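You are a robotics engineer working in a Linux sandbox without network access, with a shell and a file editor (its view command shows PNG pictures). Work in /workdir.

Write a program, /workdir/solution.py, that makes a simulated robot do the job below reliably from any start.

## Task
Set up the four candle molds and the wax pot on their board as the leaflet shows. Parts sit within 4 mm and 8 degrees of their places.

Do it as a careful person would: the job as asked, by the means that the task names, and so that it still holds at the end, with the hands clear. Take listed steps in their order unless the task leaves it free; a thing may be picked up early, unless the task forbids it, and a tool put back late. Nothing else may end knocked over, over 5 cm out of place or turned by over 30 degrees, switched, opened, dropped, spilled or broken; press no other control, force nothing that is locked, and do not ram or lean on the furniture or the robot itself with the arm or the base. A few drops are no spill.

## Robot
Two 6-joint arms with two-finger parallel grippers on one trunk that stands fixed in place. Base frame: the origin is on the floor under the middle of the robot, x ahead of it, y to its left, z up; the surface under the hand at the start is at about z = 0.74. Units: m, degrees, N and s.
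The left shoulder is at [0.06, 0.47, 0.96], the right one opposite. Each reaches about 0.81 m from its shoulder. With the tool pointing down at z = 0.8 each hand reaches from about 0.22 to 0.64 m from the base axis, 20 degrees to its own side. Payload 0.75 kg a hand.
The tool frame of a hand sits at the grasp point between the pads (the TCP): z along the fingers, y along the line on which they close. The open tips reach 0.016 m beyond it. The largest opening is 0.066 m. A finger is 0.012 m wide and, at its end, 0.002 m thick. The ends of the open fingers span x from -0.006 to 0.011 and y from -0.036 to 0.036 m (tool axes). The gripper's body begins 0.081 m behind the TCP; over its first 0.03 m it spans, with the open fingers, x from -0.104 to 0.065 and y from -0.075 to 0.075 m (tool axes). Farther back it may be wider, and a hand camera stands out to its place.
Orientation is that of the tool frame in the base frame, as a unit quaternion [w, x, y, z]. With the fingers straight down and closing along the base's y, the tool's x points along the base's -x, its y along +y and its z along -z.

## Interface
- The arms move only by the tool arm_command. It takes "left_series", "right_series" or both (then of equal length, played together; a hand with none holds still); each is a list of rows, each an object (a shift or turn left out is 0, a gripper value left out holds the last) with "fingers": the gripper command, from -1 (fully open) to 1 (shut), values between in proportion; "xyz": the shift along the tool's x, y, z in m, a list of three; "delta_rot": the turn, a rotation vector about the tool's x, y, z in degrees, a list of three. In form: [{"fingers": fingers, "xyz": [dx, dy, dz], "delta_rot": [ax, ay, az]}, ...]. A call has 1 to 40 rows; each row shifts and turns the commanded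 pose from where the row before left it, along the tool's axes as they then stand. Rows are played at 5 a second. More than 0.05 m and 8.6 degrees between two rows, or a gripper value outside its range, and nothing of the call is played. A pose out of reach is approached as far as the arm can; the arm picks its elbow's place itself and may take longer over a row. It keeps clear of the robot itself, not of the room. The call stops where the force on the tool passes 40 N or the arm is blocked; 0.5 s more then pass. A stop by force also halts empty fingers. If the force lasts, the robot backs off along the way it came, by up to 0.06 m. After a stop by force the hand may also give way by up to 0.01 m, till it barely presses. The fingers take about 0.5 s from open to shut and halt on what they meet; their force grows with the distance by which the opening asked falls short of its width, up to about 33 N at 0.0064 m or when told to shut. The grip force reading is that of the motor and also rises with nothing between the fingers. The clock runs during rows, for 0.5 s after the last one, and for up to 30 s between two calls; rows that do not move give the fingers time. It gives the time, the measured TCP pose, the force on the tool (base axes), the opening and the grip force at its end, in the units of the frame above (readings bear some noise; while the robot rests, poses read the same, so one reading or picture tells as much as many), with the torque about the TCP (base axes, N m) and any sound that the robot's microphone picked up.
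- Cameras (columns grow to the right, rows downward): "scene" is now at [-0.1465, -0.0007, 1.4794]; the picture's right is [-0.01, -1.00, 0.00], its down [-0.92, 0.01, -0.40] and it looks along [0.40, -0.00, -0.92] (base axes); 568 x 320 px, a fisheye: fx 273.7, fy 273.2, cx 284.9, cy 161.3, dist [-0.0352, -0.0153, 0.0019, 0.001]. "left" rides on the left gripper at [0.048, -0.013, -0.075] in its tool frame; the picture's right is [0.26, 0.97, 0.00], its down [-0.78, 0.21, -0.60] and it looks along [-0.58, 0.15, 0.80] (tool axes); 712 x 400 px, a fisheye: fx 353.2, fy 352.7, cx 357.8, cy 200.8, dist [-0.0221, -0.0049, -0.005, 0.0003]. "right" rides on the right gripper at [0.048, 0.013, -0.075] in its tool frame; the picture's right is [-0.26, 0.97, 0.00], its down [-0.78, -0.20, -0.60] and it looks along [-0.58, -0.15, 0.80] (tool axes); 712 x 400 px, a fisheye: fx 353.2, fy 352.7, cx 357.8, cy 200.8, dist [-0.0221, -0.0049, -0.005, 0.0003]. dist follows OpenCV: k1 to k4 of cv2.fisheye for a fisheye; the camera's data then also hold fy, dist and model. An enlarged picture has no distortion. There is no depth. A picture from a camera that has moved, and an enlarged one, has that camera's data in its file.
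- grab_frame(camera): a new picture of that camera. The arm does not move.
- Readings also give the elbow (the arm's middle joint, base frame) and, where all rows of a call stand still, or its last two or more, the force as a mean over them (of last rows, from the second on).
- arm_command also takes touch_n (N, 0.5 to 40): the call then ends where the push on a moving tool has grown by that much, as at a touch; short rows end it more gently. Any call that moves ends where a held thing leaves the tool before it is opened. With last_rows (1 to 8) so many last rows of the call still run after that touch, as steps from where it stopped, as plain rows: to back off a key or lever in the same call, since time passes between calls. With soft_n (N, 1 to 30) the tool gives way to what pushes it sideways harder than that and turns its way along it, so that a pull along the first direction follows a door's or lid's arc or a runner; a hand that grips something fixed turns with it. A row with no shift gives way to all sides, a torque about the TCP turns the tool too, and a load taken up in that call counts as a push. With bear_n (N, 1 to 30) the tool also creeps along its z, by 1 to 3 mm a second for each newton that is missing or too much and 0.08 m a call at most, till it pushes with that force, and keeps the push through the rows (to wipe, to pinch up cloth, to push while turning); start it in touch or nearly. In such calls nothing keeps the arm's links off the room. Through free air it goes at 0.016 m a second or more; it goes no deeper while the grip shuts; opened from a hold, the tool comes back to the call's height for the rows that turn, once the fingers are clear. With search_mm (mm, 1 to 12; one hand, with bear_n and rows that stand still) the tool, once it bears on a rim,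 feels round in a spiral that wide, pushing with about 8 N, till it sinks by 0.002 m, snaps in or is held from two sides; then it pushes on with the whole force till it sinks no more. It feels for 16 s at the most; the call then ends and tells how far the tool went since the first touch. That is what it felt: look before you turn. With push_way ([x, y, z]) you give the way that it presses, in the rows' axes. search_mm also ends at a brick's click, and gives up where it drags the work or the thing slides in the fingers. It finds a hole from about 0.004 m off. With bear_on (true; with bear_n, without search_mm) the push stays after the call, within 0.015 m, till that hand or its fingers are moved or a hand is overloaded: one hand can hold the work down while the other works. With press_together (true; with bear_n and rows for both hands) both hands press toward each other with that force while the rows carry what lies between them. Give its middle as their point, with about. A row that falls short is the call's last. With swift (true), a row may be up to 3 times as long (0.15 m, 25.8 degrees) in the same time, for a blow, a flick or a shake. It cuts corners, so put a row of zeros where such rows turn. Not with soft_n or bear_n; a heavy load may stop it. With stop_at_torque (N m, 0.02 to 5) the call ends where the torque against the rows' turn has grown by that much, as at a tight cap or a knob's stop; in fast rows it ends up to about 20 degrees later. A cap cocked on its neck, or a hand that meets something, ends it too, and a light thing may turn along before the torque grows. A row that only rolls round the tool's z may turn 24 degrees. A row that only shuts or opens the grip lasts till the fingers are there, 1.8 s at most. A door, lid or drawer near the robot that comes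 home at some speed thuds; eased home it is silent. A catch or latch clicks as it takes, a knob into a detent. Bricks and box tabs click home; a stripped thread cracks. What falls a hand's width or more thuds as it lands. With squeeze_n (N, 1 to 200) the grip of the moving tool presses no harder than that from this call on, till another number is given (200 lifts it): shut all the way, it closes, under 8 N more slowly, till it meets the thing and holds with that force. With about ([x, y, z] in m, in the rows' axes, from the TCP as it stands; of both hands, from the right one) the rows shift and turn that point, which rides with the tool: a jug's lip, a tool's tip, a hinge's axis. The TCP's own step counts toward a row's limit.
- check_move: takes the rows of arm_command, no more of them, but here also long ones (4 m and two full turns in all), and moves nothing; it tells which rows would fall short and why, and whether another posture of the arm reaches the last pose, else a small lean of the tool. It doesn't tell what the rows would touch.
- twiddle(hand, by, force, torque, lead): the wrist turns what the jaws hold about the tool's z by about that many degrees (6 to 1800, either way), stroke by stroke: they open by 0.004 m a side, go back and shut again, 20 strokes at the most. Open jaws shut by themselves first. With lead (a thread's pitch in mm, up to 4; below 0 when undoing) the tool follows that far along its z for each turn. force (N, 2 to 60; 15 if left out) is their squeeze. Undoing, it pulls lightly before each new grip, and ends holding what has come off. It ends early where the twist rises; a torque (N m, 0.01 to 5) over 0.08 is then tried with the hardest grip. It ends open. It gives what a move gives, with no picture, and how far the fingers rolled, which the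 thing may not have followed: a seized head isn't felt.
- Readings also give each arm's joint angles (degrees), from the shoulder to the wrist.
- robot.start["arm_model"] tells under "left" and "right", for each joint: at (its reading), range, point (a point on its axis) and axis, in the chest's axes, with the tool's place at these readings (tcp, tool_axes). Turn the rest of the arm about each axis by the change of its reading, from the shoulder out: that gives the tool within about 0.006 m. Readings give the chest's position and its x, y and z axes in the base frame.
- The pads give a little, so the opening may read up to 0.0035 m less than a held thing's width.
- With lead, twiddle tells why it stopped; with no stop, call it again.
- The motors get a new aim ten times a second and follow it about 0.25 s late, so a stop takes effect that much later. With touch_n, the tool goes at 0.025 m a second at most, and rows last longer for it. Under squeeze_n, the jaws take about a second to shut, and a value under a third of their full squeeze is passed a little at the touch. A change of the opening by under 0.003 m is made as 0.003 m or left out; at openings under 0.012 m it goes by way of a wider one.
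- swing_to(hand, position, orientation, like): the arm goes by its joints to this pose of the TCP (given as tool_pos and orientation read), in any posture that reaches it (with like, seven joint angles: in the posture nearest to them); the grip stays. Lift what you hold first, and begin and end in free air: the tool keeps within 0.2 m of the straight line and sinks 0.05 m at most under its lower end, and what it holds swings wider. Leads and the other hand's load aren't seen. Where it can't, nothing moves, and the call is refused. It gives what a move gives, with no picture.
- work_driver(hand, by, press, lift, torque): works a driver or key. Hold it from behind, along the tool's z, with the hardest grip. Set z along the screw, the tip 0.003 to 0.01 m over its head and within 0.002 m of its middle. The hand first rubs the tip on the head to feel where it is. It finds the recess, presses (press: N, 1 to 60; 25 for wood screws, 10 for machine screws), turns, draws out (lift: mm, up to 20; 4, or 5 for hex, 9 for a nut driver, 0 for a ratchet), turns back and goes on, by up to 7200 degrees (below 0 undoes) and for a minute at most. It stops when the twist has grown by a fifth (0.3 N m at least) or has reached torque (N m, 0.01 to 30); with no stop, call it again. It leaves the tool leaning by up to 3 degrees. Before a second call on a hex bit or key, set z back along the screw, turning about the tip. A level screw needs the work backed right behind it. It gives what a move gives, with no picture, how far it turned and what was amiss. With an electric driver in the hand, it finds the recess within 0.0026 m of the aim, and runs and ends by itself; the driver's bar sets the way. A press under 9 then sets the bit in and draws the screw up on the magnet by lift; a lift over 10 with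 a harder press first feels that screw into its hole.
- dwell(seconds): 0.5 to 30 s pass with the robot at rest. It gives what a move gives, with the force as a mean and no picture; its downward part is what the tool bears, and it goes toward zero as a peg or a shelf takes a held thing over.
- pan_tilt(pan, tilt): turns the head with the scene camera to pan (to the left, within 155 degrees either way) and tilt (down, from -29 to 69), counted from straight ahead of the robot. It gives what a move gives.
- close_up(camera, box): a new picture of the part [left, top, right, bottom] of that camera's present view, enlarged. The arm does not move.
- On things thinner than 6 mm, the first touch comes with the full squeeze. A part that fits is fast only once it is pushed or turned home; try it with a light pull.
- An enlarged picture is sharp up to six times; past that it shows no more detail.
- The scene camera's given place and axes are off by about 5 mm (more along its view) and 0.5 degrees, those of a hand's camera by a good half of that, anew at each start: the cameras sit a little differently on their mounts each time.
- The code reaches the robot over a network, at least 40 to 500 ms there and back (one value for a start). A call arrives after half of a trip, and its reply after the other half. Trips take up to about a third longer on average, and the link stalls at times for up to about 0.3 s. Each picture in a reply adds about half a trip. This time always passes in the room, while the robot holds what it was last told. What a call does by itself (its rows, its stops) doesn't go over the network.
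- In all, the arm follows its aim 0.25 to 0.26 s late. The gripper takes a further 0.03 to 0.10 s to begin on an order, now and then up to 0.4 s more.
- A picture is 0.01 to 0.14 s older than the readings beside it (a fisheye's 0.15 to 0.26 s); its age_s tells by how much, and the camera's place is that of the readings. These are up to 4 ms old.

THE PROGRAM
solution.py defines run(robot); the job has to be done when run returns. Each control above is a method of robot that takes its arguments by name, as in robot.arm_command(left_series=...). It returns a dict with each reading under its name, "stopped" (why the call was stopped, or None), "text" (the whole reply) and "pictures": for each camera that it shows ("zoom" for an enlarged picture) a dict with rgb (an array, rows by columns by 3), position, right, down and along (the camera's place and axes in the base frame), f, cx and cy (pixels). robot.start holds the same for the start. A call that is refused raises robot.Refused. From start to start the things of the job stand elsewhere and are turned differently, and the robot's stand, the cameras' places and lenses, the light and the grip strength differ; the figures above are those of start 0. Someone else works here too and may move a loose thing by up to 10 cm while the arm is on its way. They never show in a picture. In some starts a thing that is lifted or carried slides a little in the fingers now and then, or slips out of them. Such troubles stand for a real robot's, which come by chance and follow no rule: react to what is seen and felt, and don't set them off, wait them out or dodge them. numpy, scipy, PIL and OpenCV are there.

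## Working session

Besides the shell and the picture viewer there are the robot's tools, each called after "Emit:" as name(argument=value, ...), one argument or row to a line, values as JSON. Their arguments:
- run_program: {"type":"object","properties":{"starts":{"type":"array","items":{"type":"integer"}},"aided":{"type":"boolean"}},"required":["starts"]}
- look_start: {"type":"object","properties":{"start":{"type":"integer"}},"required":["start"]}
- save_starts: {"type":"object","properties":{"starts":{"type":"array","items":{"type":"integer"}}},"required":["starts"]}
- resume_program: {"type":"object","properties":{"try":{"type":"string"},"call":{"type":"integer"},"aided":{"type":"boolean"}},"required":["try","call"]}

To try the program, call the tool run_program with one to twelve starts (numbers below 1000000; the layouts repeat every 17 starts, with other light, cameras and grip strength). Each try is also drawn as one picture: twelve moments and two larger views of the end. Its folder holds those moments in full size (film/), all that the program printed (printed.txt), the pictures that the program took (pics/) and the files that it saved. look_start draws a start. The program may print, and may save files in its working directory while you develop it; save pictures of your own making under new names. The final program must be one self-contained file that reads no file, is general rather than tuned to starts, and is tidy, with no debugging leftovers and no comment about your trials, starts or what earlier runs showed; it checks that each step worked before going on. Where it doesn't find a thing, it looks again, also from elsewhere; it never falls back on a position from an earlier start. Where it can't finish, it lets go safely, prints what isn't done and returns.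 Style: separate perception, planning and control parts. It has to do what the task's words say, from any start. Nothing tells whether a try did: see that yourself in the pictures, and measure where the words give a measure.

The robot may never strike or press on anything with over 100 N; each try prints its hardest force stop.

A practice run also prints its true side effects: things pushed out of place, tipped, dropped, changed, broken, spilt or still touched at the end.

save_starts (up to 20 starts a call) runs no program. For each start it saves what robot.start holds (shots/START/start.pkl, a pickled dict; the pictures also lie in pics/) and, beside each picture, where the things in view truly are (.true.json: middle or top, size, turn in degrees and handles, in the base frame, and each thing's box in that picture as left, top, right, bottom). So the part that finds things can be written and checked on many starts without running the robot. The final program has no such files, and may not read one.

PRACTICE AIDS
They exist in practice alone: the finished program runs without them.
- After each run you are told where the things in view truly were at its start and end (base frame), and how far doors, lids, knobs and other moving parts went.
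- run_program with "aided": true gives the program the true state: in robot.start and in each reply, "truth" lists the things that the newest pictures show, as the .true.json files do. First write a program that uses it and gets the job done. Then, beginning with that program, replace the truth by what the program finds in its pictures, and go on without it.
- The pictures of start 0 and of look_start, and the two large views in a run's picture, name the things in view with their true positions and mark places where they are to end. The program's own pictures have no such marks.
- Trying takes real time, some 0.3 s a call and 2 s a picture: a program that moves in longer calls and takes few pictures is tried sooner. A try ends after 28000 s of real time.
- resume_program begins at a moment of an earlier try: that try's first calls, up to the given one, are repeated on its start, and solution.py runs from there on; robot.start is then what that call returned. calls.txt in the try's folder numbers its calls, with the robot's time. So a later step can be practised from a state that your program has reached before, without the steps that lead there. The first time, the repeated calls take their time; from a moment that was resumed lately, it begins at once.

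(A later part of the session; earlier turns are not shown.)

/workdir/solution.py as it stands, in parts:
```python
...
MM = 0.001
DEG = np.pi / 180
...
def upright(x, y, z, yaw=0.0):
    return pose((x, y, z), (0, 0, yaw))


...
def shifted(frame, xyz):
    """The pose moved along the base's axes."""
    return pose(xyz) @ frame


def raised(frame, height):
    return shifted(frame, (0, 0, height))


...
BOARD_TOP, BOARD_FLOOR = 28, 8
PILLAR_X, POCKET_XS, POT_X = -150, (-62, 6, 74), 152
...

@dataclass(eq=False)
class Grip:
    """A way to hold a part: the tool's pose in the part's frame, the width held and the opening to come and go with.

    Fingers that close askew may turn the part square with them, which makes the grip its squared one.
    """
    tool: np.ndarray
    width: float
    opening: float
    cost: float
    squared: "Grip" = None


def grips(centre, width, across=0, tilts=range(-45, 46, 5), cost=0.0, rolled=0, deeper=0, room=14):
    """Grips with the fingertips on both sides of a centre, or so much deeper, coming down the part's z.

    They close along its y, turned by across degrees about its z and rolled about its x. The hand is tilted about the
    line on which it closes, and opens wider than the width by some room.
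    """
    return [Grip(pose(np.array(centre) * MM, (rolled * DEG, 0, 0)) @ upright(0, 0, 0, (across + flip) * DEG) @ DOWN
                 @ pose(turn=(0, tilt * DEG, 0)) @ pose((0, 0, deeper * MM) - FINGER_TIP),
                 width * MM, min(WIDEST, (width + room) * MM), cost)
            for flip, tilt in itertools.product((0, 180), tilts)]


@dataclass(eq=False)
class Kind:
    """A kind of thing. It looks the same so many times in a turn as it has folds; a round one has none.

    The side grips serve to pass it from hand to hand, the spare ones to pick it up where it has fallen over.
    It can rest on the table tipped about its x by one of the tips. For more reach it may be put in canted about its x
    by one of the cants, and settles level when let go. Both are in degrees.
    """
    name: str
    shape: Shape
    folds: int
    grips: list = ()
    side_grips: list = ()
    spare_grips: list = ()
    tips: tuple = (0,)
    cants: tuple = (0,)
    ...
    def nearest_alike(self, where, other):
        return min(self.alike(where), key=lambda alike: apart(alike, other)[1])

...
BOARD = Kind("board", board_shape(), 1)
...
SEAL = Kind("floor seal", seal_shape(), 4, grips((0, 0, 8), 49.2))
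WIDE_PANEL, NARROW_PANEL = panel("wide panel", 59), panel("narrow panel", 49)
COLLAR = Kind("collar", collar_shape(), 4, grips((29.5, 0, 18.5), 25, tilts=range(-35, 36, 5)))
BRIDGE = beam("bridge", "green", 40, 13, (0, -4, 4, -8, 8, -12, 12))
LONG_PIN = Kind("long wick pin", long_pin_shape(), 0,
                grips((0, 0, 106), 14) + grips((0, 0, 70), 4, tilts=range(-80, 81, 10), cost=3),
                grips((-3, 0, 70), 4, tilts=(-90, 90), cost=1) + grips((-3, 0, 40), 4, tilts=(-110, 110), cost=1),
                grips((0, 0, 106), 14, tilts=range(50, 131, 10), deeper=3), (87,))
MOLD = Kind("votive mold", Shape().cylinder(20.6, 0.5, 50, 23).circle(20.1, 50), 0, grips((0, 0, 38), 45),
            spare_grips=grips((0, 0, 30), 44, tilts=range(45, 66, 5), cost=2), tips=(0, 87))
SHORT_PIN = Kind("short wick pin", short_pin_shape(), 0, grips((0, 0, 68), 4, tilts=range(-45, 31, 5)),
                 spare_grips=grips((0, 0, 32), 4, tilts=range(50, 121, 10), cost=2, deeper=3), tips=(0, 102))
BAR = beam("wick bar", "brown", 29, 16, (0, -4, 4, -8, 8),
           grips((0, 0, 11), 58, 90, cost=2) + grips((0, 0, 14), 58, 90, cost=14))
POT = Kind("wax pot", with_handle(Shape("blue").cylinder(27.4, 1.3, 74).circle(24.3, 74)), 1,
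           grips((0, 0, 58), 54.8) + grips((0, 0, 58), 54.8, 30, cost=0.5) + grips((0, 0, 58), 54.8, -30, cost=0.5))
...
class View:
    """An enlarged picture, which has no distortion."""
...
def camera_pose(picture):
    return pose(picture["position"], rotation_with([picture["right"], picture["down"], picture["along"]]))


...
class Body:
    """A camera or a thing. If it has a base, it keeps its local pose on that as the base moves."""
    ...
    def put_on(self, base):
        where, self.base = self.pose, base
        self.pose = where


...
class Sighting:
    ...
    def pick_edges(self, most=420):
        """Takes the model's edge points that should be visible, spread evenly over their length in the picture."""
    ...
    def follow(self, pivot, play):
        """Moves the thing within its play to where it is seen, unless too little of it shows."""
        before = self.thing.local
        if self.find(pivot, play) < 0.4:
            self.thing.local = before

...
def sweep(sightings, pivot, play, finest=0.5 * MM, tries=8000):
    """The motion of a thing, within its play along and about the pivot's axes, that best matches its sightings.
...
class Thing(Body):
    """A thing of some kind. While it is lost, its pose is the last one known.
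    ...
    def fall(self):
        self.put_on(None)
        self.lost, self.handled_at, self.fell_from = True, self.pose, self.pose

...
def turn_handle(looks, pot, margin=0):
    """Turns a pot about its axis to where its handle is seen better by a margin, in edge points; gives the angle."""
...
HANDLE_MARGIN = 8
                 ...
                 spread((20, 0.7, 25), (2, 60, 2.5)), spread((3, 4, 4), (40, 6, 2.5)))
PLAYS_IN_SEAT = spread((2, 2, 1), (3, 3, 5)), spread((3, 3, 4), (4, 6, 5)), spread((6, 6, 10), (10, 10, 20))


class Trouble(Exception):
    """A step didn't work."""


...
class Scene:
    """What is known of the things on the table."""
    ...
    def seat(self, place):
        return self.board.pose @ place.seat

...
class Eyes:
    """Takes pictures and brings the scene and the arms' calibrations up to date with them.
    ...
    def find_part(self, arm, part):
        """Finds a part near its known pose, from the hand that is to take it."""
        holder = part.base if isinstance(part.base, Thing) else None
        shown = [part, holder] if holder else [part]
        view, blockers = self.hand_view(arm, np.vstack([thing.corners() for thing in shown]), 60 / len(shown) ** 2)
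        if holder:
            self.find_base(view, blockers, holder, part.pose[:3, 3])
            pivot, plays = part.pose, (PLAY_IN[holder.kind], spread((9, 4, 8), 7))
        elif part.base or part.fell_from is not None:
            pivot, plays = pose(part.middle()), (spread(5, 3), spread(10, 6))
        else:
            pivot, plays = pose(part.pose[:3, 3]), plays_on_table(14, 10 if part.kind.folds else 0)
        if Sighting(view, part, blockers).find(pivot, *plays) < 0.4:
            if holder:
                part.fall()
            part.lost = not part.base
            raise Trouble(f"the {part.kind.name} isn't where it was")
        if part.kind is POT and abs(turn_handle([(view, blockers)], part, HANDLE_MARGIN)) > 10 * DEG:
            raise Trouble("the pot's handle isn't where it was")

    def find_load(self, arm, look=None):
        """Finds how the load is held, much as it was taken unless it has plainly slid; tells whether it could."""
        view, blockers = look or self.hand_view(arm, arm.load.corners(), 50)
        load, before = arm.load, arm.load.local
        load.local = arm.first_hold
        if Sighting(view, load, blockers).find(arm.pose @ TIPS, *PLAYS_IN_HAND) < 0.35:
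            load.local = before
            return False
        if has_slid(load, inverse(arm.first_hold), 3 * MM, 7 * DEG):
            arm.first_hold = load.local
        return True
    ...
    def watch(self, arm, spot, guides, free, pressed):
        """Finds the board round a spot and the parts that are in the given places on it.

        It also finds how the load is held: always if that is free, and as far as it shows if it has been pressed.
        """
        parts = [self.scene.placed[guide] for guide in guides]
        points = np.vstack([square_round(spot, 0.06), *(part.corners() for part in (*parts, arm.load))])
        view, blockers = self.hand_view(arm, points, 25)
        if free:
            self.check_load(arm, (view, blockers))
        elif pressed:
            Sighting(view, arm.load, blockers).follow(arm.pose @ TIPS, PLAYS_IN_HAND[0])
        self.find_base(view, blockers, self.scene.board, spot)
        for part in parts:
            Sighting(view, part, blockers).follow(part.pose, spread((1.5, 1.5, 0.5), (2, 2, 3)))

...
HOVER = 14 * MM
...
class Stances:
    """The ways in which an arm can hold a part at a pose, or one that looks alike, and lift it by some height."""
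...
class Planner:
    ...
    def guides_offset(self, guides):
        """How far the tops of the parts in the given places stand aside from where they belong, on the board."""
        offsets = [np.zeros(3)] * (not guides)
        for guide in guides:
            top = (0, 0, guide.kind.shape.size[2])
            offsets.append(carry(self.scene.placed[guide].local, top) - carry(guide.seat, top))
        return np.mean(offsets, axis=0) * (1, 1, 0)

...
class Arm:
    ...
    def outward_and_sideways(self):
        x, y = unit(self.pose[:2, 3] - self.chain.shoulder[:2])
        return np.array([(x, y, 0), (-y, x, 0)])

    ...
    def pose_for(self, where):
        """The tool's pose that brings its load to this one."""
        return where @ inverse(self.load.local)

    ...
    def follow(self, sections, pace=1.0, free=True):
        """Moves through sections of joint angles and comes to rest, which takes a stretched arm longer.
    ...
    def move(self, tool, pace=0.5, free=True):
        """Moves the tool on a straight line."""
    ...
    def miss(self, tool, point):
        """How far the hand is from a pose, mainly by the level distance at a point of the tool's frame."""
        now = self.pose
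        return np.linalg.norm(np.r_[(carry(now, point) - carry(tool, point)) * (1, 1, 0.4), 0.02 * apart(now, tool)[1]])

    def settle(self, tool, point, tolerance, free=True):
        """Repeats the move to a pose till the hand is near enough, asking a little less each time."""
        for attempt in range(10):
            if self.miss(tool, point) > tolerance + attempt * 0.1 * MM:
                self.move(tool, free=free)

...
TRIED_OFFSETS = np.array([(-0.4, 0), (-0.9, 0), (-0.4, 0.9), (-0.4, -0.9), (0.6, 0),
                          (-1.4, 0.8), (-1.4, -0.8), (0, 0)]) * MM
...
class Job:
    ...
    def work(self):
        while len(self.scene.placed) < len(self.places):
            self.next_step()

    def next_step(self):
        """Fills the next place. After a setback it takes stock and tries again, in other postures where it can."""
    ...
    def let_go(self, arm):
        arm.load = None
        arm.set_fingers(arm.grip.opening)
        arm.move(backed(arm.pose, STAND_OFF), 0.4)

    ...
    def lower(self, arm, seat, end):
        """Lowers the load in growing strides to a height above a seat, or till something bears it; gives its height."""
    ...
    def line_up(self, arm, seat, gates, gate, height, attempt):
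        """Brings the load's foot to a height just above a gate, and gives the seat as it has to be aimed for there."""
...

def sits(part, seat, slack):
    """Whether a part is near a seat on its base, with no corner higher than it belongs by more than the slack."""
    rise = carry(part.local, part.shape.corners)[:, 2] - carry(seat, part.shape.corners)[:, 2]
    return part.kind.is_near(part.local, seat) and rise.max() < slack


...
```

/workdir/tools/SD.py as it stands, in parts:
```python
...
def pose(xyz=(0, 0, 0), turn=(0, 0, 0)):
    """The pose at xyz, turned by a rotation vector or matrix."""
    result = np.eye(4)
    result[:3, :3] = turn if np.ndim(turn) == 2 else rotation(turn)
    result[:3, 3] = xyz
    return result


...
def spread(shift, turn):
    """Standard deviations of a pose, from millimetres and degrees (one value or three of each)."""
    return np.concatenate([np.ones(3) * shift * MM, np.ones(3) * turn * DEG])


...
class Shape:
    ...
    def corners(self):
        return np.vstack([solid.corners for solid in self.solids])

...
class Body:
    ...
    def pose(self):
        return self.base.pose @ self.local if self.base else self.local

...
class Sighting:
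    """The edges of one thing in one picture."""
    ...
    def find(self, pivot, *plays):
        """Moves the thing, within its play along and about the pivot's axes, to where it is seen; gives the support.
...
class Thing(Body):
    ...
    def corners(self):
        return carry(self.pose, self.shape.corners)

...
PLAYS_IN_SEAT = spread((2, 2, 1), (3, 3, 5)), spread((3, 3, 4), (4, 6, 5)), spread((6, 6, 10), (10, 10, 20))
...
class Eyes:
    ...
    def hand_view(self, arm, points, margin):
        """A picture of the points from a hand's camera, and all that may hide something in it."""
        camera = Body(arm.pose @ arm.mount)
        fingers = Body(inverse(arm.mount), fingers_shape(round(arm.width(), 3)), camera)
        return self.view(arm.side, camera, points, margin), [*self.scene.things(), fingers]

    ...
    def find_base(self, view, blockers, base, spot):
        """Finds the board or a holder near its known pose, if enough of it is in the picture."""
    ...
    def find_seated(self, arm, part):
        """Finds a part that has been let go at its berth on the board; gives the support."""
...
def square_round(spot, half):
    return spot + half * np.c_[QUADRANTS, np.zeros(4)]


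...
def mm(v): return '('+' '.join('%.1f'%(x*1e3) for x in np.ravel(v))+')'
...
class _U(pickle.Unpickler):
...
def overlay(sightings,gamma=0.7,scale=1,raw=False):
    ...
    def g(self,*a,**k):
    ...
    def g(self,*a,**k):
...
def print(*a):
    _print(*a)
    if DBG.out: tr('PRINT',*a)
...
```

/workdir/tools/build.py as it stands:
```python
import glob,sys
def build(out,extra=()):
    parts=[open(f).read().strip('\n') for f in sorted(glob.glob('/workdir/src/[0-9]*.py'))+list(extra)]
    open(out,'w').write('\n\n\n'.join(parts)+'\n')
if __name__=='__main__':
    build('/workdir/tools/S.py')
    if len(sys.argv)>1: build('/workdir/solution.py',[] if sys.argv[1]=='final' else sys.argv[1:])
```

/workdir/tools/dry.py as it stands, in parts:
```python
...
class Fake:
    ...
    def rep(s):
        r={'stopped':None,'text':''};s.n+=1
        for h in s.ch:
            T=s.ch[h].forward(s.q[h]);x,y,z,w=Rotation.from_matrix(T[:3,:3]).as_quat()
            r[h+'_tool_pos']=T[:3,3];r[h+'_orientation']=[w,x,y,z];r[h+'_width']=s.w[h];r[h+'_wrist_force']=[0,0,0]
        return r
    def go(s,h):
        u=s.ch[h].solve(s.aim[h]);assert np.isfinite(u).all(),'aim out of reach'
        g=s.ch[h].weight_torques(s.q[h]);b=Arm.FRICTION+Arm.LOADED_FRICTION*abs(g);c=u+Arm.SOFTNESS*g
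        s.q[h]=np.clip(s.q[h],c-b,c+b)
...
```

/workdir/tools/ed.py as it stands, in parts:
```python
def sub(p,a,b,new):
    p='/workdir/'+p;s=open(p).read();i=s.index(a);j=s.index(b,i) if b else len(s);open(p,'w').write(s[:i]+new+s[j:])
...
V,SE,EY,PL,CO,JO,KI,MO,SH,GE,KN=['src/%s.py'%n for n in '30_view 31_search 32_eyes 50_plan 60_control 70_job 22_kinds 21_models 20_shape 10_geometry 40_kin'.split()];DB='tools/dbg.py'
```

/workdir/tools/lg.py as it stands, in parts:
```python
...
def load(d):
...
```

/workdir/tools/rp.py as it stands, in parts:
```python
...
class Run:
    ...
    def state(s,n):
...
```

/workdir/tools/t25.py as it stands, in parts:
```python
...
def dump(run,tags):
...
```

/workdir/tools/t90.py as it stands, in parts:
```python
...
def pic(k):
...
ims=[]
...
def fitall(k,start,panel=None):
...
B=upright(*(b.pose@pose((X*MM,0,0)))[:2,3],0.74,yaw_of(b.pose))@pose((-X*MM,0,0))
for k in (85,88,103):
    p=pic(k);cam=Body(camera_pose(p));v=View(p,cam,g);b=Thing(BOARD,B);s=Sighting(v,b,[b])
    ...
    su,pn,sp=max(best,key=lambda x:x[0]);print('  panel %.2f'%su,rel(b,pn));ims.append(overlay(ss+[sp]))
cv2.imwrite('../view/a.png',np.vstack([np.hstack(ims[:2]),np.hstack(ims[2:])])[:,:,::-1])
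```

View /workdir/view/a.png

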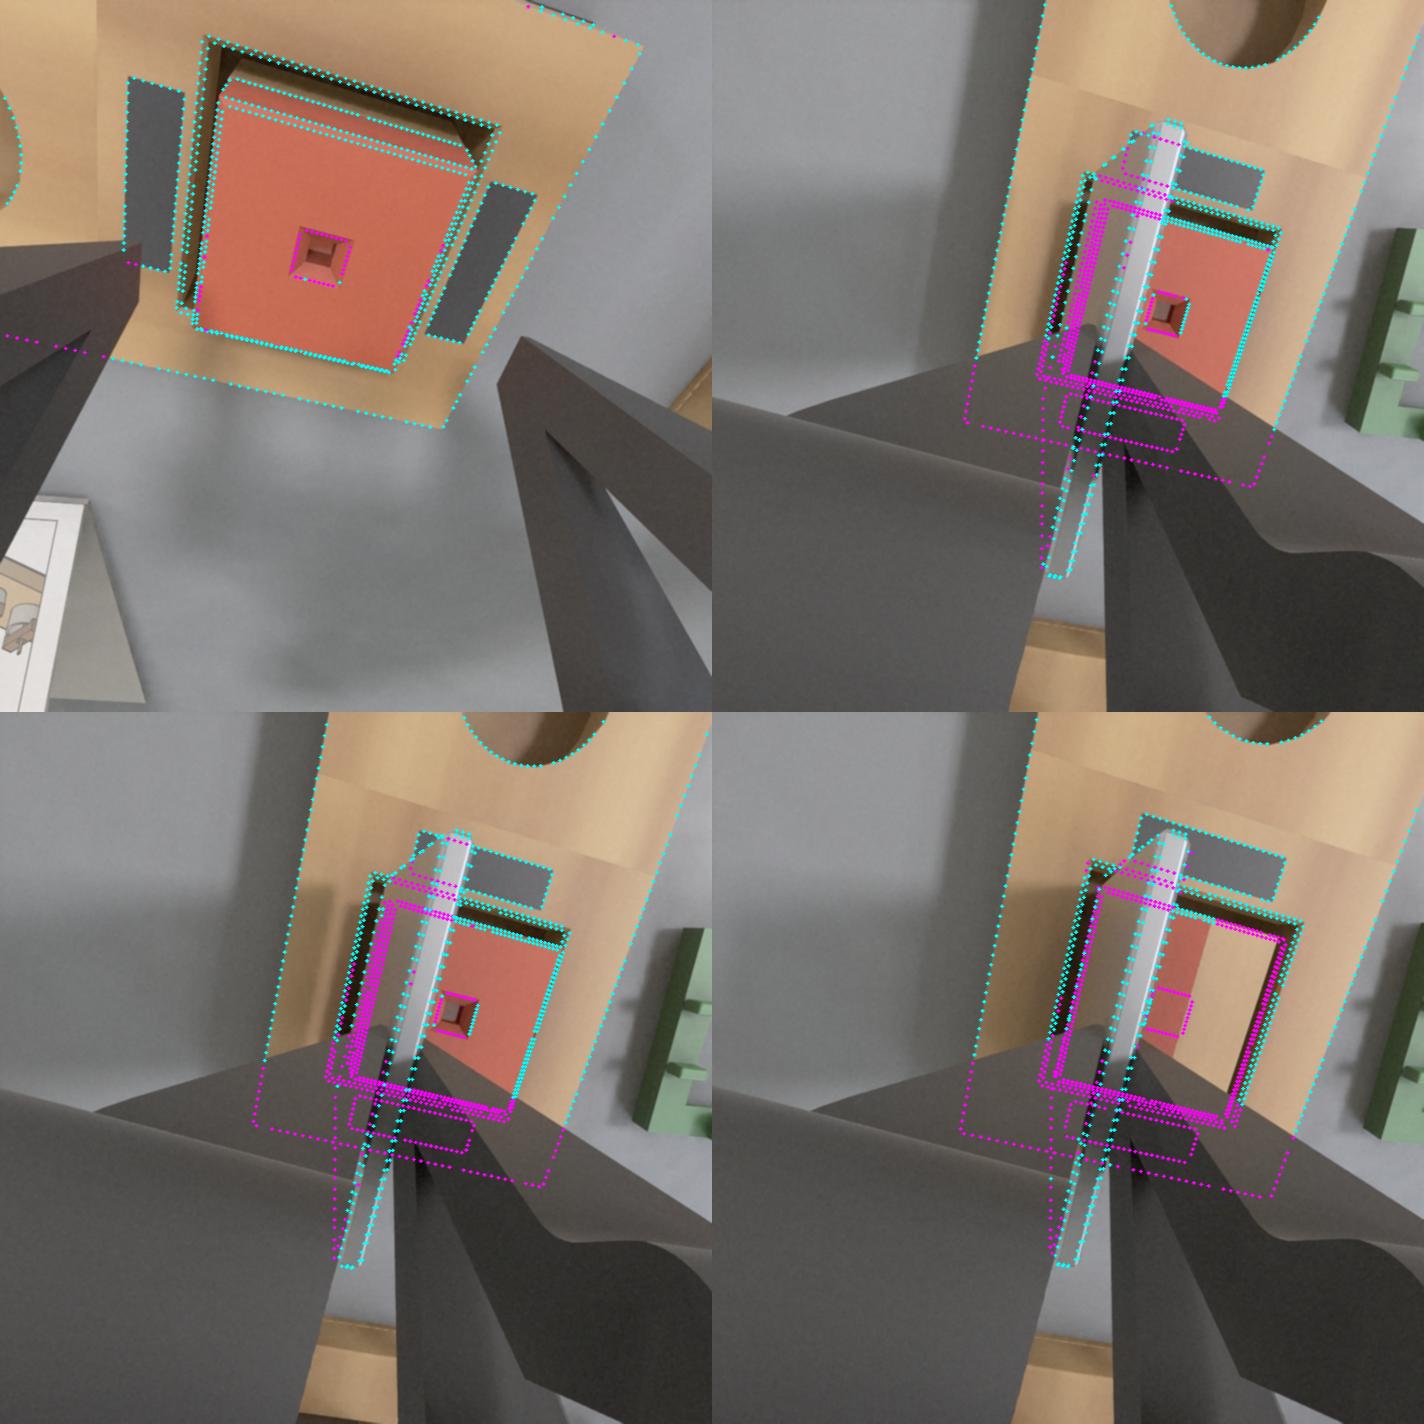

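```bash
cd /workdir/tools; export OMP_NUM_THREADS=1 OPENBLAS_NUM_THREADS=1; grep -n "gates" *.py ../src/*.py | grep -v "^S.py\|^SD.py\|^final_" | cut -c1-170; ls -d ../runs/04[0-8]*/snap | tr '\n' ' '; cat > t91.py <<'E'
from rp import *
from builtins import print
out=[]
for name in sys.argv[1:]:
    R=Run(name)
    for f in sorted(glob.glob(R.d+'/snap/*find_seated.pkl')):
        n=int(os.path.basename(f)[:4])
        try:
            J,nm,a,k=R.state(n)
            arm,part=a
            part.local=part.berths[J.scene.board];spot=part.pose[:3,3]
            view,bl=J.eyes.hand_view(arm,np.vstack([part.corners(),square_round(spot,0.05)]),25)
            J.eyes.find_base(view,bl,J.scene.board,spot)
            Sighting(view,part,bl).find(part.pose,*PLAYS_IN_SEAT)
        except Exception as e: print(name,n,repr(e));continue
        for pl,o in J.scene.placed.items():
            s=Sighting(view,o,bl)
            if len(s.points)<30: continue
            b=o.local;ins,npt=s.in_sight,len(s.points)
            su=s.find(o.pose,spread((1.5,1.5,0.5),(2,2,3)));o.local=b
            out.append((name,n,part.kind.name,o.kind.name,ins,npt,su))
pickle.dump(out,open('/tmp/st_%s.pkl'%sys.argv[1],'wb'))
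E
(python3 t91.py $(cd ../runs; ls -d 042_* 048_start204) > /tmp/a.txt 2>&1 &  python3 t91.py $(cd ../runs; ls -d 043_* 048_start210) > /tmp/b.txt 2>&1; wait); tail -3 /tmp/a.txt /tmp/b.txt; python3 - <<'E'
import pickle,glob,numpy as np
o=sum((pickle.load(open(f,'rb')) for f in glob.glob('/tmp/st_*.pkl')),[])
print(len(o))
for k in dict.fromkeys(x[3] for x in o):
    for lo,hi in ((0,.2),(.2,.35),(.35,.5),(.5,1.1)):
        s=[x for x in o if x[3]==k and lo<=x[4]<hi]
        if s: print(k,lo,hi,len(s),np.sort([x[6] for x in s])[:5].round(2),'med %.2f'%np.median([x[6] for x in s]),min(s,key=lambda x:x[6])[:3])
E
```

```text
dbg.py:172:wrap(Job,'fill',_fill); wrap(Job,'pass_gate',lambda s,arm,seat,gates,gate:mm(gate)); wrap(Job,'recover',lambda s,*a:'')
drop.py:28:        self.places=[x for x in self.places if x is not p and not any(p in g for g in x.gates.values())]
dry.py:51:                for s in (Stances(arm,kind,kind.grips,part.pose,LIFT,cloud),Stances(arm,kind,kind.grips,J.scene.seat(place),max(place.gates)+HOVER,cloud,0,kind.
e1.py:96:sub(JO,'    def line_up(self','    def insert','''    def line_up(self, arm, seat, gates, gate, height, attempt):
e1.py:98:        board, free = self.scene.board, gate == max(gates)
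e1.py:100:            self.eyes.watch(arm, raised(board.pose @ seat, gate)[:3, 3], gates[gate], free, attempt > 0)
e1.py:101:            goal = board.pose @ shifted(seat, self.planner.guides_offset(gates[gate]))
e1.py:110:    def pass_gate(self, arm, seat, gates, gate):
e1.py:112:        end, rim = max((other + 3 * MM for other in gates if other < gate), default=0), gate
e1.py:114:            goal = self.line_up(arm, seat, gates, gate, rim + 3 * MM, attempt)
pl.py:14:        for nm,s in (('take',Stances(arm,kind,part.pose,LIFT,cloud)),('put',Stances(arm,kind,J.scene.seat(place),max(place.gates)+HOVER,cloud,blind))):
t20.py:5:for arm,where,lift in((J.arms[0],part.pose,LIFT),(J.arms[1],J.scene.seat(place),max(place.gates)+HOVER)):
t40.py:5:    TT=Stances(J.arms[0],kind,part.pose,LIFT,cloud);T=TT.all();P=Stances(J.arms[1],kind,J.scene.seat(place),max(place.gates)+HOVER,cloud,blind).all()
t42.py:9:        q=[arm.calibration.solve(x)/DEG for x in (T,raised(T,max(place.gates)+HOVER),backed(T,STAND_OFF))]
t43.py:5:takes=Stances(l,kind,part.pose,LIFT,cloud).all();puts=Stances(r,kind,J.scene.seat(place),max(place.gates)+HOVER,cloud,blind).all()
t46.py:11:        q=[arm.calibration.solve(x)/DEG for x in (T,raised(T,max(place.gates)+HOVER),backed(T,STAND_OFF))]
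t60.py:11:    puts=[Stances(arm,kind,grips,J.scene.seat(place),max(place.gates)+HOVER,cloud,blind,kind.cants) for arm in J.arms]
t69.py:11:    T=Stances(arm,BAR,BAR.grips,part.pose,LIFT,cloud);P=Stances(arm,BAR,BAR.grips,J.scene.seat(place),max(place.gates)+HOVER,cloud,0,BAR.cants)
t75.py:12:        puts=[Stances(arm,kind,grips,J.scene.seat(place),max(place.gates)+HOVER,cloud,blind,kind.cants) for arm in J.arms]
../src/22_kinds.py:123:    The gates are the heights above that seat at which it enters something on its way down, each with the places
../src/22_kinds.py:128:    gates: dict
../src/22_kinds.py:133:    def add(kind, x, y, z, yaw, gates):
../src/22_kinds.py:134:        places.append(Place(kind, upright(x * MM, y * MM, z * MM, yaw * DEG), {h * MM: on for h, on in gates.items()}))
../src/50_plan.py:183:        puts = [Stances(arm, kind, grips, self.scene.seat(place), max(place.gates) + HOVER, cloud, blind, kind.cants)
../src/70_job.py:290:    def line_up(self, arm, seat, gates, gate, height, attempt):
../src/70_job.py:292:        board, free = self.scene.board, gate == max(gates)
../src/70_job.py:294:            self.eyes.watch(arm, raised(board.pose @ seat, gate)[:3, 3], gates[gate], free, attempt > 0)
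../src/70_job.py:295:            goal = board.pose @ shifted(seat, self.planner.guides_offset(gates[gate]))
../src/70_job.py:304:    def pass_gate(self, arm, seat, gates, gate):
../src/70_job.py:306:        end, rim = max((other + 3 * MM for other in gates if other < gate), default=0), gate
../src/70_job.py:308:            goal = self.line_up(arm, seat, gates, gate, rim + 3 * MM, attempt)
../src/70_job.py:319:        self.go(arm, arm.pose_for(raised(board.pose @ seat, max(place.gates) + HOVER)))
../src/70_job.py:321:        for gate in sorted(place.gates, reverse=True):
../src/70_job.py:322:            self.pass_gate(arm, seat, place.gates, gate)
../runs/042_start116/snap ../runs/042_start118/snap ../runs/042_start119/snap ../runs/042_start121/snap ../runs/042_start125/snap ../runs/042_start126/snap ../runs/043_start130/snap ../runs/043_start133/snap ../runs/043_start134/snap ../runs/044_start136/snap ../runs/044_start139/snap ../runs/044_start154/snap ../runs/044_start171/snap ../runs/045_start136/snap ../runs/045_start139/snap ../runs/045_start155/snap ../runs/045_start173/snap ../runs/048_start204/snap ../runs/048_start210/snap 589
floor seal 0 0.2 9 [0.12 0.25 0.31 0.42 0.52] med 0.52 ('042_start116', 381, 'long wick pin')
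floor seal 0.2 0.35 21 [0.09 0.34 0.38 0.39 0.47] med 0.68 ('043_start130', 507, 'long wick pin')
floor seal 0.35 0.5 11 [0.49 0.51 0.53 0.55 0.56] med 0.56 ('042_start121', 219, 'bridge')
floor seal 0.5 1.1 32 [0.38 0.39 0.44 0.44 0.46] med 0.77 ('042_start116', 200, 'collar')
wide panel 0 0.2 55 [0.   0.   0.32 0.37 0.4 ] med 0.87 ('043_start130', 775, 'wick bar')
wide panel 0.2 0.35 18 [0.   0.58 0.65 0.69 0.72] med 0.85 ('042_start119', 325, 'votive mold')
wide panel 0.35 0.5 29 [0.66 0.69 0.71 0.72 0.73] med 0.81 ('042_start125', 401, 'votive mold')
wide panel 0.5 1.1 22 [0.72 0.74 0.75 0.75 0.76] med 0.77 ('043_start133', 154, 'narrow panel')
narrow panel 0 0.2 54 [0.37 0.44 0.49 0.53 0.54] med 0.99 ('048_start204', 440, 'short wick pin')
narrow panel 0.2 0.35 6 [0.11 0.53 0.71 0.72 0.89] med 0.71 ('043_start130', 744, 'wick bar')
narrow panel 0.35 0.5 2 [0.8  0.88] med 0.84 ('042_start125', 401, 'votive mold')
collar 0 0.2 6 [0.86 0.93 0.96 1.   1.  ] med 0.98 ('048_start210', 632, 'wick bar')
collar 0.2 0.35 4 [0.84 0.84 0.87 0.88] med 0.85 ('042_start118', 337, 'votive mold')
collar 0.35 0.5 3 [0.47 0.84 0.87] med 0.84 ('042_start116', 443, 'votive mold')
collar 0.5 1.1 25 [0.41 0.45 0.73 0.76 0.77] med 0.84 ('042_start116', 381, 'long wick pin')
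bridge 0 0.2 11 [0.58 0.64 0.65 0.67 0.76] med 0.81 ('048_start210', 482, 'short wick pin')
bridge 0.2 0.35 2 [0.97 0.98] med 0.97 ('048_start204', 323, 'votive mold')
bridge 0.35 0.5 2 [0.8  0.94] med 0.87 ('042_start118', 337, 'votive mold')
bridge 0.5 1.1 16 [0.71 0.74 0.78 0.84 0.87] med 0.91 ('048_start204', 354, 'votive mold')
votive mold 0 0.2 3 [1. 1. 1.] med 1.00 ('043_start130', 634, 'short wick pin')
votive mold 0.2 0.35 48 [0.84 0.88 0.89 0.9  0.9 ] med 0.98 ('043_start134', 322, 'votive mold')
votive mold 0.35 0.5 42 [0.91 0.92 0.93 0.93 0.93] med 0.97 ('048_start204', 537, 'wick bar')
votive mold 0.5 1.1 91 [0.9  0.93 0.93 0.94 0.94] med 0.99 ('042_start125', 425, 'short wick pin')
long wick pin 0.2 0.35 3 [0.79 0.84 0.86] med 0.84 ('048_start204', 354, 'votive mold')
long wick pin 0.35 0.5 2 [0.83 0.89] med 0.86 ('042_start116', 443, 'votive mold')
short wick pin 0 0.2 26 [0.77 0.79 0.79 0.8  0.81] med 0.90 ('042_start116', 642, 'wick bar')
short wick pin 0.2 0.35 7 [0.75 0.89 0.9  0.93 0.94] med 0.93 ('042_start126', 606, 'wick bar')
wick bar 0 0.2 2 [0.95 0.95] med 0.95 ('042_start125', 648, 'wax pot')
wick bar 0.2 0.35 6 [0.94 0.94 0.97 1.   1.  ] med 0.99 ('043_start134', 531, 'wick bar')
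wick bar 0.35 0.5 9 [0.95 0.97 0.97 0.97 0.98] med 0.98 ('042_start121', 513, 'wick bar')
wick bar 0.5 1.1 22 [0.85 0.94 0.96 0.96 0.96] med 0.99 ('042_start121', 467, 'wick bar')
tail: option used in invalid context -- 3
```

```bash
cd /workdir/tools; export OMP_NUM_THREADS=1 OPENBLAS_NUM_THREADS=1; cp -r ../src ../src_bak_2000; cat ../src/31_search.py | sed -n 1,70p; cat dryall.py | head -60; sed -n 15,40p drop.py
```

```text
# ======================================================================================================================
# Perception: searching the table
# ======================================================================================================================

WHOLE_TABLE = np.array([(0.2, -0.7), (0.85, 0.7)])


class Thing(Body):
    """A thing of some kind. While it is lost, its pose is the last one known.

    Its berths are the poses on other things in which it has sat, or was about to. If it has fallen, it may lie anyhow.
    Where it was last handled is kept apart from its pose, which may come from a mistaken find.
    """

    def __init__(self, kind, local, base=None, lost=False):
        super().__init__(local, kind.shape, base)
        self.kind, self.lost, self.handled_at, self.fell_from = kind, lost, None, None
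        self.berths = {base: local} if base else {}

    def fall(self):
        self.put_on(None)
        self.lost, self.handled_at, self.fell_from = True, self.pose, self.pose

    def middle(self):
        return carry(self.pose, self.shape.middle)

    def corners(self):
        return carry(self.pose, self.shape.corners)

    def skin(self):
        return carry(self.pose, self.shape.skin)

    def distance(self, points):
        return self.shape.distance(carry(inverse(self.pose), points))

    def overlaps(self, other):
        return np.linalg.norm(self.middle() - other.middle()) < 24 * MM or other.distance(self.skin()).min() < -1.5 * MM


def likely_spots(view, shape, area, stride, known):
    """Points in an area that are free of known things and where the picture has the shape's colour nearby."""
    spots = np.stack(np.meshgrid(*map(np.arange, *area, (stride, stride))), axis=-1).reshape(-1, 2)
    spots = np.c_[spots, np.full(len(spots), TABLE_Z + min(shape.size[2] / 2, 12 * MM))]
    seen = carry(inverse(view.camera.pose), spots)
    keep, radius = view.contains(seen), shape.size[:2].min() / 2
    if shape.colour:
        to_colour = cv2.distanceTransform(1 - cv2.medianBlur(view.mask(shape.colour), 3), cv2.DIST_L2, 3)
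        x, y = np.clip(view.project(seen), 0, view.size - 1).astype(int).T
        keep &= to_colour[y, x] * seen[:, 2] / view.focal < 0.7 * radius + stride
    spots = spots[keep]
    for other in known:
        spots = spots[other.distance(spots) > min(0.7 * radius, 12 * MM)]
    return spots[:, :2]


def rough_poses(view, kind, rest, area, stride, known):
    """Poses of a thing, resting as given, on a grid over an area, and their agreement with the picture."""
    camera, shape, poses, scores = view.camera, kind.shape, [np.zeros((0, 4, 4))], [np.zeros(0)]
    spots = likely_spots(view, shape, area, stride, known)
    cells, cell_of = np.unique((spots / (50 * stride)).round(), axis=0, return_inverse=True)
    folds = kind.folds if lean_of(rest) < 0.1 else 1
    turns = int(4 * shape.size.max() / 2 / stride / folds) if folds else 1
    for cell in range(len(cells)):
        here = spots[cell_of.ravel() == cell]
        blur = 0.7 * stride * view.focal / np.linalg.norm(np.r_[here.mean(axis=0), TABLE_Z] - camera.pose[:3, 3])
        for yaw in np.arange(turns) * 2 * np.pi / turns / max(folds, 1):
            typical = upright(*here.mean(axis=0), TABLE_Z, yaw) @ rest
            tried = np.tile(typical, (len(here), 1, 1))
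            tried[:, :2, 3] += here - here.mean(axis=0)
            edges = shape.edges(carry(inverse(typical), camera.pose[:3, 3]), 150)
import dry,pickle,sys,glob
from ba import load
NEW=(1,2,10,13,14,15,16)
for st in map(int,sys.argv[2:]):
    if st in NEW:
        start,pics=pickle.load(open('../runs/030_start%d/dry.pkl'%st,'rb'))
    else:
        L=load('../runs/013_start%d'%st);start,pics=L['start'],[l['pic'] for l in L['log'][:4]]
    J=dry.dry(start,pics,st,int(sys.argv[1]));print('  lost',[t.kind.name for t in J.scene.lost()],flush=True)
_cl=Eyes.check_load
def cl(self,arm,*a):
    if not a: provoke(arm,'lift')
    return _cl(self,arm,*a)
Eyes.check_load=cl
_w=Eyes.watch
def w(self,arm,*a): provoke(arm,'hover');return _w(self,arm,*a)
Eyes.watch=w
_ns=Job.next_step
def ns(self):
    try: _ns(self)
    except Trouble as e:
        p=self.planner.next_place(self.places);print('SKIP',p.kind.name)
        self.places=[x for x in self.places if x is not p and not any(p in g for g in x.gates.values())]
        if any(a.load for a in self.arms): raise
        for t in self.scene.lost(): self.scene.all.remove(t)
Job.next_step=ns
MOST_ATTEMPTS=6
```

```bash
cd /workdir/tools; export OMP_NUM_THREADS=1 OPENBLAS_NUM_THREADS=1; cat > e20.py <<'E'
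from ed import *
s=open(KI).read()
s=s[:s.index('@dataclass(eq=False)\nclass Place:')]+'''@dataclass(eq=False)
class Gate:
    """A height above its seat at which a part enters or passes something on its way down.

    The guides are the places of the parts that it meets there. It is aimed aside of its seat where it has to keep off.
    """
    height: float
    guides: tuple
    aside: np.ndarray


@dataclass(eq=False)
class Place:
    """Where a part belongs in the board's frame, and the gates on its way there, from the top down."""
    kind: Kind
    seat: np.ndarray
    gates: tuple


def leaflet_steps():
    """The places of all parts, in the leaflet's order. Panels keep off the seal, which tips when pressed at its rim."""
    def at(height, *guides, aside=(0, 0)):
        return Gate(height * MM, guides, np.r_[aside, 0] * MM)

    def add(kind, x, y, z, yaw, *gates):
        places.append(Place(kind, upright(x * MM, y * MM, z * MM, yaw * DEG), gates))
        return places[-1]

    places = []
    seal = add(SEAL, PILLAR_X, 0, BOARD_TOP, 0, at(6))
    wide = [add(WIDE_PANEL, PILLAR_X, side * 27.3, BOARD_FLOOR, 0, at(36, seal, aside=(0, side * 2.5)), at(20))
            for side in (1, -1)]
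    narrow = [add(NARROW_PANEL, PILLAR_X + side * 27.3, 0, BOARD_FLOOR, 90,
                  at(100, *wide), at(36, seal, aside=(side, 0)), at(20)) for side in (1, -1)]
    collar = add(COLLAR, PILLAR_X, 0, 98, 0, at(10, *wide, *narrow))
    bridge = add(BRIDGE, PILLAR_X, 0, 108, 0, at(11, collar), at(4, collar))
    add(LONG_PIN, PILLAR_X, 0, 34, 0, at(92, bridge), at(10))
    molds = [add(MOLD, x, 0, BOARD_FLOOR, 0, at(20)) for x in POCKET_XS]
    pins = [add(SHORT_PIN, x, 0, 12, 0, at(46, mold)) for x, mold in zip(POCKET_XS, molds)]
    for x, mold, pin in zip(POCKET_XS, molds, pins):
        add(BAR, x, 0, 54, 90, at(38, pin), at(4, mold))
    add(POT, POT_X, 0, BOARD_FLOOR, 0, at(20))
    return places
'''
open(KI,'w').write(s)
rep(PL,'''        puts = [Stances(arm, kind, grips, self.scene.seat(place), max(place.gates) + HOVER, cloud, blind, kind.cants)
                for arm in self.arms]''','''        seat, lift = self.scene.seat(place), place.gates[0].height + HOVER
        puts = [Stances(arm, kind, grips, seat, lift, cloud, blind, kind.cants) for arm in self.arms]''')
sub(JO,'    def line_up(self','\n\ndef sits(','''    def line_up(self, arm, seat, gate, height, free, attempt):
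        """Brings the load's foot to a height just above a gate, and gives the seat as it has to be aimed for there."""
        board = self.scene.board
        for _ in range(3):
            self.eyes.watch(arm, raised(board.pose @ seat, gate.height)[:3, 3], gate.guides, free, attempt > 0)
            goal = board.pose @ shifted(seat, self.planner.guides_offset(gate.guides) + gate.aside)
            goal = shifted(goal, TRIED_OFFSETS[attempt] @ arm.outward_and_sideways())
            tool, foot = arm.pose_for(raised(goal, height)), arm.load.local[:3, 3]
            near = arm.miss(tool, foot) < 2.5 * MM or not free
            arm.settle(tool, foot, (0.6 if near else 1.5) * MM, free)
            if near:
                break
        return goal

    def pass_gate(self, arm, seat, gate, end, free):
        """Lowers the load through a gate to a height above its seat, trying to each side where it is held up."""
        rim = gate.height
        for attempt in range(len(TRIED_OFFSETS)):
            goal = self.line_up(arm, seat, gate, rim + 3 * MM, free, attempt)
            height = self.lower(arm, goal, end)
            if height < end + np.clip(0.4 * (gate.height - end), (1.9 + 0.3 * attempt) * MM, 8 * MM):
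                return
            rim = max(gate.height, height)
            arm.move(arm.pose_for(raised(goal, rim + 4 * MM)), free=False)
        raise Trouble(f"the {arm.load.kind.name} doesn't go in")

    def insert(self, arm, seat, place):
        """Puts the load into a place; the seat is that of the place, turned or canted as the load is to go in."""
        board, part, gates = self.scene.board, arm.load, place.gates
        self.go(arm, arm.pose_for(raised(board.pose @ seat, gates[0].height + HOVER)))
        part.berths[board] = part.kind.nearest_alike(place.seat, seat)
        for gate, end in zip(gates, [lower.height + 3 * MM for lower in gates[1:]] + [0]):
            self.pass_gate(arm, seat, gate, end, free=gate is gates[0])
        part.put_on(board)
        self.let_go(arm)
''')
rep(JO,'''        while len(self.scene.placed) < len(self.places):
            self.next_step()
''','''        """Fills the places one by one, again where a part has left its place, but not without end."""
        for _ in range(2 * len(self.places)):
            if len(self.scene.placed) < len(self.places):
                self.next_step()
''')
rep(EY,'''            turn_handle([(view, blockers)], part, HANDLE_MARGIN)
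        return support
''','''            turn_handle([(view, blockers)], part, HANDLE_MARGIN)
        if support > 0.65:
            self.check_placed(view, blockers)
        return support

    def check_placed(self, view, blockers):
        """Takes back the places whose parts ought to show well in a picture and don't."""
        for place, part in list(self.scene.placed.items()):
            sighting = Sighting(view, Thing(part.kind, part.pose), [other for other in blockers if other is not part])
            if sighting.in_sight > 0.35 and len(sighting.points) > 60 and sighting.find(part.pose, PLAY_PLACED) < 0.2:
                print(f"A {part.kind.name} has left its place.")
                self.scene.placed.pop(place).fall()
''')
rep(EY,'follow(part.pose, spread((1.5, 1.5, 0.5), (2, 2, 3)))','follow(part.pose, PLAY_PLACED)')
rep(EY,'''

class Trouble(''','''PLAY_PLACED = spread((1.5, 1.5, 0.5), (2, 2, 3))


class Trouble(''')
s=open(EY).read().replace('(10, 10, 20))\nPLAY_PLACED','(10, 10, 20))\nPLAY_PLACED');open(EY,'w').write(s)
rep(DB,"lambda s,arm,seat,gates,gate:mm(gate)","lambda s,arm,seat,gate,end,free:mm(gate.height)")
rep('drop.py',"any(p in g for g in x.gates.values())","any(p in g.guides for g in x.gates)")
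rep('dry.py',"max(place.gates)","place.gates[0].height")
E
cat ed.py; python3 e20.py; python3 build.py final; git diff --stat 2>/dev/null; diff final_1900.py ../solution.py | head -150; awk 'length>120' ../solution.py
```

```text
def sub(p,a,b,new):
    p='/workdir/'+p;s=open(p).read();i=s.index(a);j=s.index(b,i) if b else len(s);open(p,'w').write(s[:i]+new+s[j:])
def rep(p,a,b,n=1):
    p='/workdir/'+p;s=open(p).read();assert s.count(a)==n or n==0 and a in s,(a,s.count(a));open(p,'w').write(s.replace(a,b))
V,SE,EY,PL,CO,JO,KI,MO,SH,GE,KN=['src/%s.py'%n for n in '30_view 31_search 32_eyes 50_plan 60_control 70_job 22_kinds 21_models 20_shape 10_geometry 40_kin'.split()];DB='tools/dbg.py'Traceback (most recent call last):
  File "/workdir/tools/e20.py", line 2, in <module>
    s=open(KI).read()
      ~~~~^^^^
FileNotFoundError: [Errno 2] No such file or directory: 'src/22_kinds.py'
```

```bash
cd /workdir; export OMP_NUM_THREADS=1 OPENBLAS_NUM_THREADS=1; sed -i "s#rep('drop.py'#rep('tools/drop.py'#; s#rep('dry.py'#rep('tools/dry.py'#" tools/e20.py; python3 tools/e20.py; cd tools; python3 build.py final; diff final_1900.py ../solution.py | grep '^>' ; awk 'length>120' ../solution.py; sed -n 14,22p ../src/32_eyes.py
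```

```text
> class Gate:
>     """A height above its seat at which a part enters or passes something on its way down.
>     The guides are the places of the parts that it meets there. It is aimed aside of its seat where it has to keep off.
>     height: float
>     guides: tuple
>     aside: np.ndarray
> 
> 
> @dataclass(eq=False)
> class Place:
>     """Where a part belongs in the board's frame, and the gates on its way there, from the top down."""
>     gates: tuple
>     """The places of all parts, in the leaflet's order. Panels keep off the seal, which tips when pressed at its rim."""
>     def at(height, *guides, aside=(0, 0)):
>         return Gate(height * MM, guides, np.r_[aside, 0] * MM)
> 
>     def add(kind, x, y, z, yaw, *gates):
>         places.append(Place(kind, upright(x * MM, y * MM, z * MM, yaw * DEG), gates))
>     seal = add(SEAL, PILLAR_X, 0, BOARD_TOP, 0, at(6))
>     wide = [add(WIDE_PANEL, PILLAR_X, side * 27.3, BOARD_FLOOR, 0, at(36, seal, aside=(0, side * 2.5)), at(20))
>             for side in (1, -1)]
>     narrow = [add(NARROW_PANEL, PILLAR_X + side * 27.3, 0, BOARD_FLOOR, 90,
>                   at(100, *wide), at(36, seal, aside=(side, 0)), at(20)) for side in (1, -1)]
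>     collar = add(COLLAR, PILLAR_X, 0, 98, 0, at(10, *wide, *narrow))
>     bridge = add(BRIDGE, PILLAR_X, 0, 108, 0, at(11, collar), at(4, collar))
>     add(LONG_PIN, PILLAR_X, 0, 34, 0, at(92, bridge), at(10))
>     molds = [add(MOLD, x, 0, BOARD_FLOOR, 0, at(20)) for x in POCKET_XS]
>     pins = [add(SHORT_PIN, x, 0, 12, 0, at(46, mold)) for x, mold in zip(POCKET_XS, molds)]
>         add(BAR, x, 0, 54, 90, at(38, pin), at(4, mold))
>     add(POT, POT_X, 0, BOARD_FLOOR, 0, at(20))
> PLAY_PLACED = spread((1.5, 1.5, 0.5), (2, 2, 3))
>             Sighting(view, part, blockers).follow(part.pose, PLAY_PLACED)
>         if support > 0.65:
>             self.check_placed(view, blockers)
>     def check_placed(self, view, blockers):
>         """Takes back the places whose parts ought to show well in a picture and don't."""
>         for place, part in list(self.scene.placed.items()):
>             sighting = Sighting(view, Thing(part.kind, part.pose), [other for other in blockers if other is not part])
>             if sighting.in_sight > 0.35 and len(sighting.points) > 60 and sighting.find(part.pose, PLAY_PLACED) < 0.2:
>                 print(f"A {part.kind.name} has left its place.")
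>                 self.scene.placed.pop(place).fall()
> 
>         seat, lift = self.scene.seat(place), place.gates[0].height + HOVER
>         puts = [Stances(arm, kind, grips, seat, lift, cloud, blind, kind.cants) for arm in self.arms]
>         """Fills the places one by one, again where a part has left its place, but not without end."""
>         for _ in range(2 * len(self.places)):
>             if len(self.scene.placed) < len(self.places):
>                 self.next_step()
>     def line_up(self, arm, seat, gate, height, free, attempt):
>         board = self.scene.board
>             self.eyes.watch(arm, raised(board.pose @ seat, gate.height)[:3, 3], gate.guides, free, attempt > 0)
>             goal = board.pose @ shifted(seat, self.planner.guides_offset(gate.guides) + gate.aside)
>     def pass_gate(self, arm, seat, gate, end, free):
>         """Lowers the load through a gate to a height above its seat, trying to each side where it is held up."""
>         rim = gate.height
>             goal = self.line_up(arm, seat, gate, rim + 3 * MM, free, attempt)
>             if height < end + np.clip(0.4 * (gate.height - end), (1.9 + 0.3 * attempt) * MM, 8 * MM):
>             rim = max(gate.height, height)
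>         board, part, gates = self.scene.board, arm.load, place.gates
>         self.go(arm, arm.pose_for(raised(board.pose @ seat, gates[0].height + HOVER)))
>         for gate, end in zip(gates, [lower.height + 3 * MM for lower in gates[1:]] + [0]):
>             self.pass_gate(arm, seat, gate, end, free=gate is gates[0])
PLAYS_IN_SEAT = spread((2, 2, 1), (3, 3, 5)), spread((3, 3, 4), (4, 6, 5)), spread((6, 6, 10), (10, 10, 20))
PLAY_PLACED = spread((1.5, 1.5, 0.5), (2, 2, 3))


class Trouble(Exception):
    """A step didn't work."""


# A picture or a pose that the arithmetic can't cope with fails a step, too.
```

```bash
cd /workdir/tools; export OMP_NUM_THREADS=1 OPENBLAS_NUM_THREADS=1; for d in ../runs/04[789]_*; do echo $d $(stat -c %y $d/solution.py $d/pics/000_left.png $d/printed.txt $d/film.png | cut -c12-19); done; cat > t92.py <<'E'
exec(open('t90.py').read().split('for k in (85')[0])
for k in (120,122):
    p=pic(k);cam=Body(camera_pose(p));v=View(p,cam,g);b=Thing(BOARD,B);s=Sighting(v,b,[b])
    b.pose=sweep([s],cam.pose,spread(0,8),3*MM,30000)@b.pose
    s.pick_edges();b.pose=sweep([s],b.pose@pose((X*MM,0,0.028)),spread((9,9,14),(3,3,3)),1*MM,30000)@b.pose
    v,b,seal,ss=fitall(k,b.pose);seal.local=upright(X*MM,0,28*MM)
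    pn=Thing(WIDE_PANEL,upright(X*MM,27.3*MM,8*MM),b);su=Sighting(v,pn,[b,seal]).find(pn.pose,*PLAYS_IN_SEAT)
    s=Sighting(v,seal,[b,pn]);print('panel',su,'seal in sight',s.in_sight,len(s.points),s.find(seal.pose,PLAY_PLACED));ims.append(overlay([s]))
    E=Eyes.__new__(Eyes);E.scene=Scene();E.scene.placed={1:seal};E.check_placed(v,[b,pn,seal]);print(E.scene.placed,seal.lost)
cv2.imwrite('../view/a.png',np.hstack(ims[1:])[:,:,::-1])
E
(python3 t92.py > /tmp/a.txt 2>&1 & timeout 200 python3 dryall.py 0 15 16 > /tmp/b.txt 2>&1; wait); cat /tmp/a.txt; tail -n 8 /tmp/b.txt | cut -c1-200
```

```text
../runs/047_start204 17:05:21 00:00:00 17:17:43 00:00:00
../runs/047_start205 17:05:21 00:00:00 17:30:31 00:00:00
../runs/047_start206 17:05:53 00:00:00 17:31:04 00:00:00
../runs/047_start207 17:05:53 00:00:00 17:36:04 00:00:00
../runs/047_start208 17:05:51 00:00:00 17:53:11 00:00:00
../runs/047_start209 17:05:53 00:00:00 17:30:55 00:00:00
../runs/047_start210 17:05:21 00:00:00 17:29:32 00:00:00
../runs/047_start211 17:05:21 00:00:00 17:43:51 00:00:00
../runs/048_start204 17:59:48 00:00:00 18:28:08 00:00:00
../runs/048_start210 17:59:48 00:00:00 18:30:17 00:00:00
../runs/049_start212 19:03:06 00:00:00 19:30:15 00:00:00
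../runs/049_start213 19:02:47 00:00:00 19:29:33 00:00:00
../runs/049_start214 19:02:46 00:00:00 19:24:49 00:00:00
../runs/049_start215 19:02:46 00:00:00 19:49:40 00:00:00
../runs/049_start216 19:02:47 00:00:00 19:29:21 00:00:00
1 [-0.   -0.02 -1.  ] [ 0.53 -0.06  0.8 ] -89.00137557965051
-1 [0.   0.02 1.  ] [ 0.53 -0.06  0.75] -89.00137557965282
72 board 0.97 seal at nominal 0.36 seal 0.85 (-150.3 -0.4 28.1)(-0.1 0.1 0.1)
120 board 0.64 seal at nominal 0.04 seal 0.16 (-150.2 -5.1 28.2)(-0.1 -2.5 0.3)
panel 0.9344262295081968 seal in sight 0.6347301194597718 252 0.072
A floor seal has left its place.
{} True
122 board 0.00 seal at nominal 0.00 seal 0.00 (-150.0 0.0 28.0)(0.0 0.0 -0.0)
panel 0.0 seal in sight 0.0 0 0.0
{1: <SD.Thing object at 0x7fb1f62da450>} False
  wick bar       r ln40 l66 e 45 c14.4 | r ln40 l65 e 47 c 3.0 w58 g14.0 TABLE 6.7s
  > All parts are in place.
  calls 371 time 1077 cpu 81
  lost []
16
  > All parts are in place.
  calls 308 time 840 cpu 26
  lost []
```

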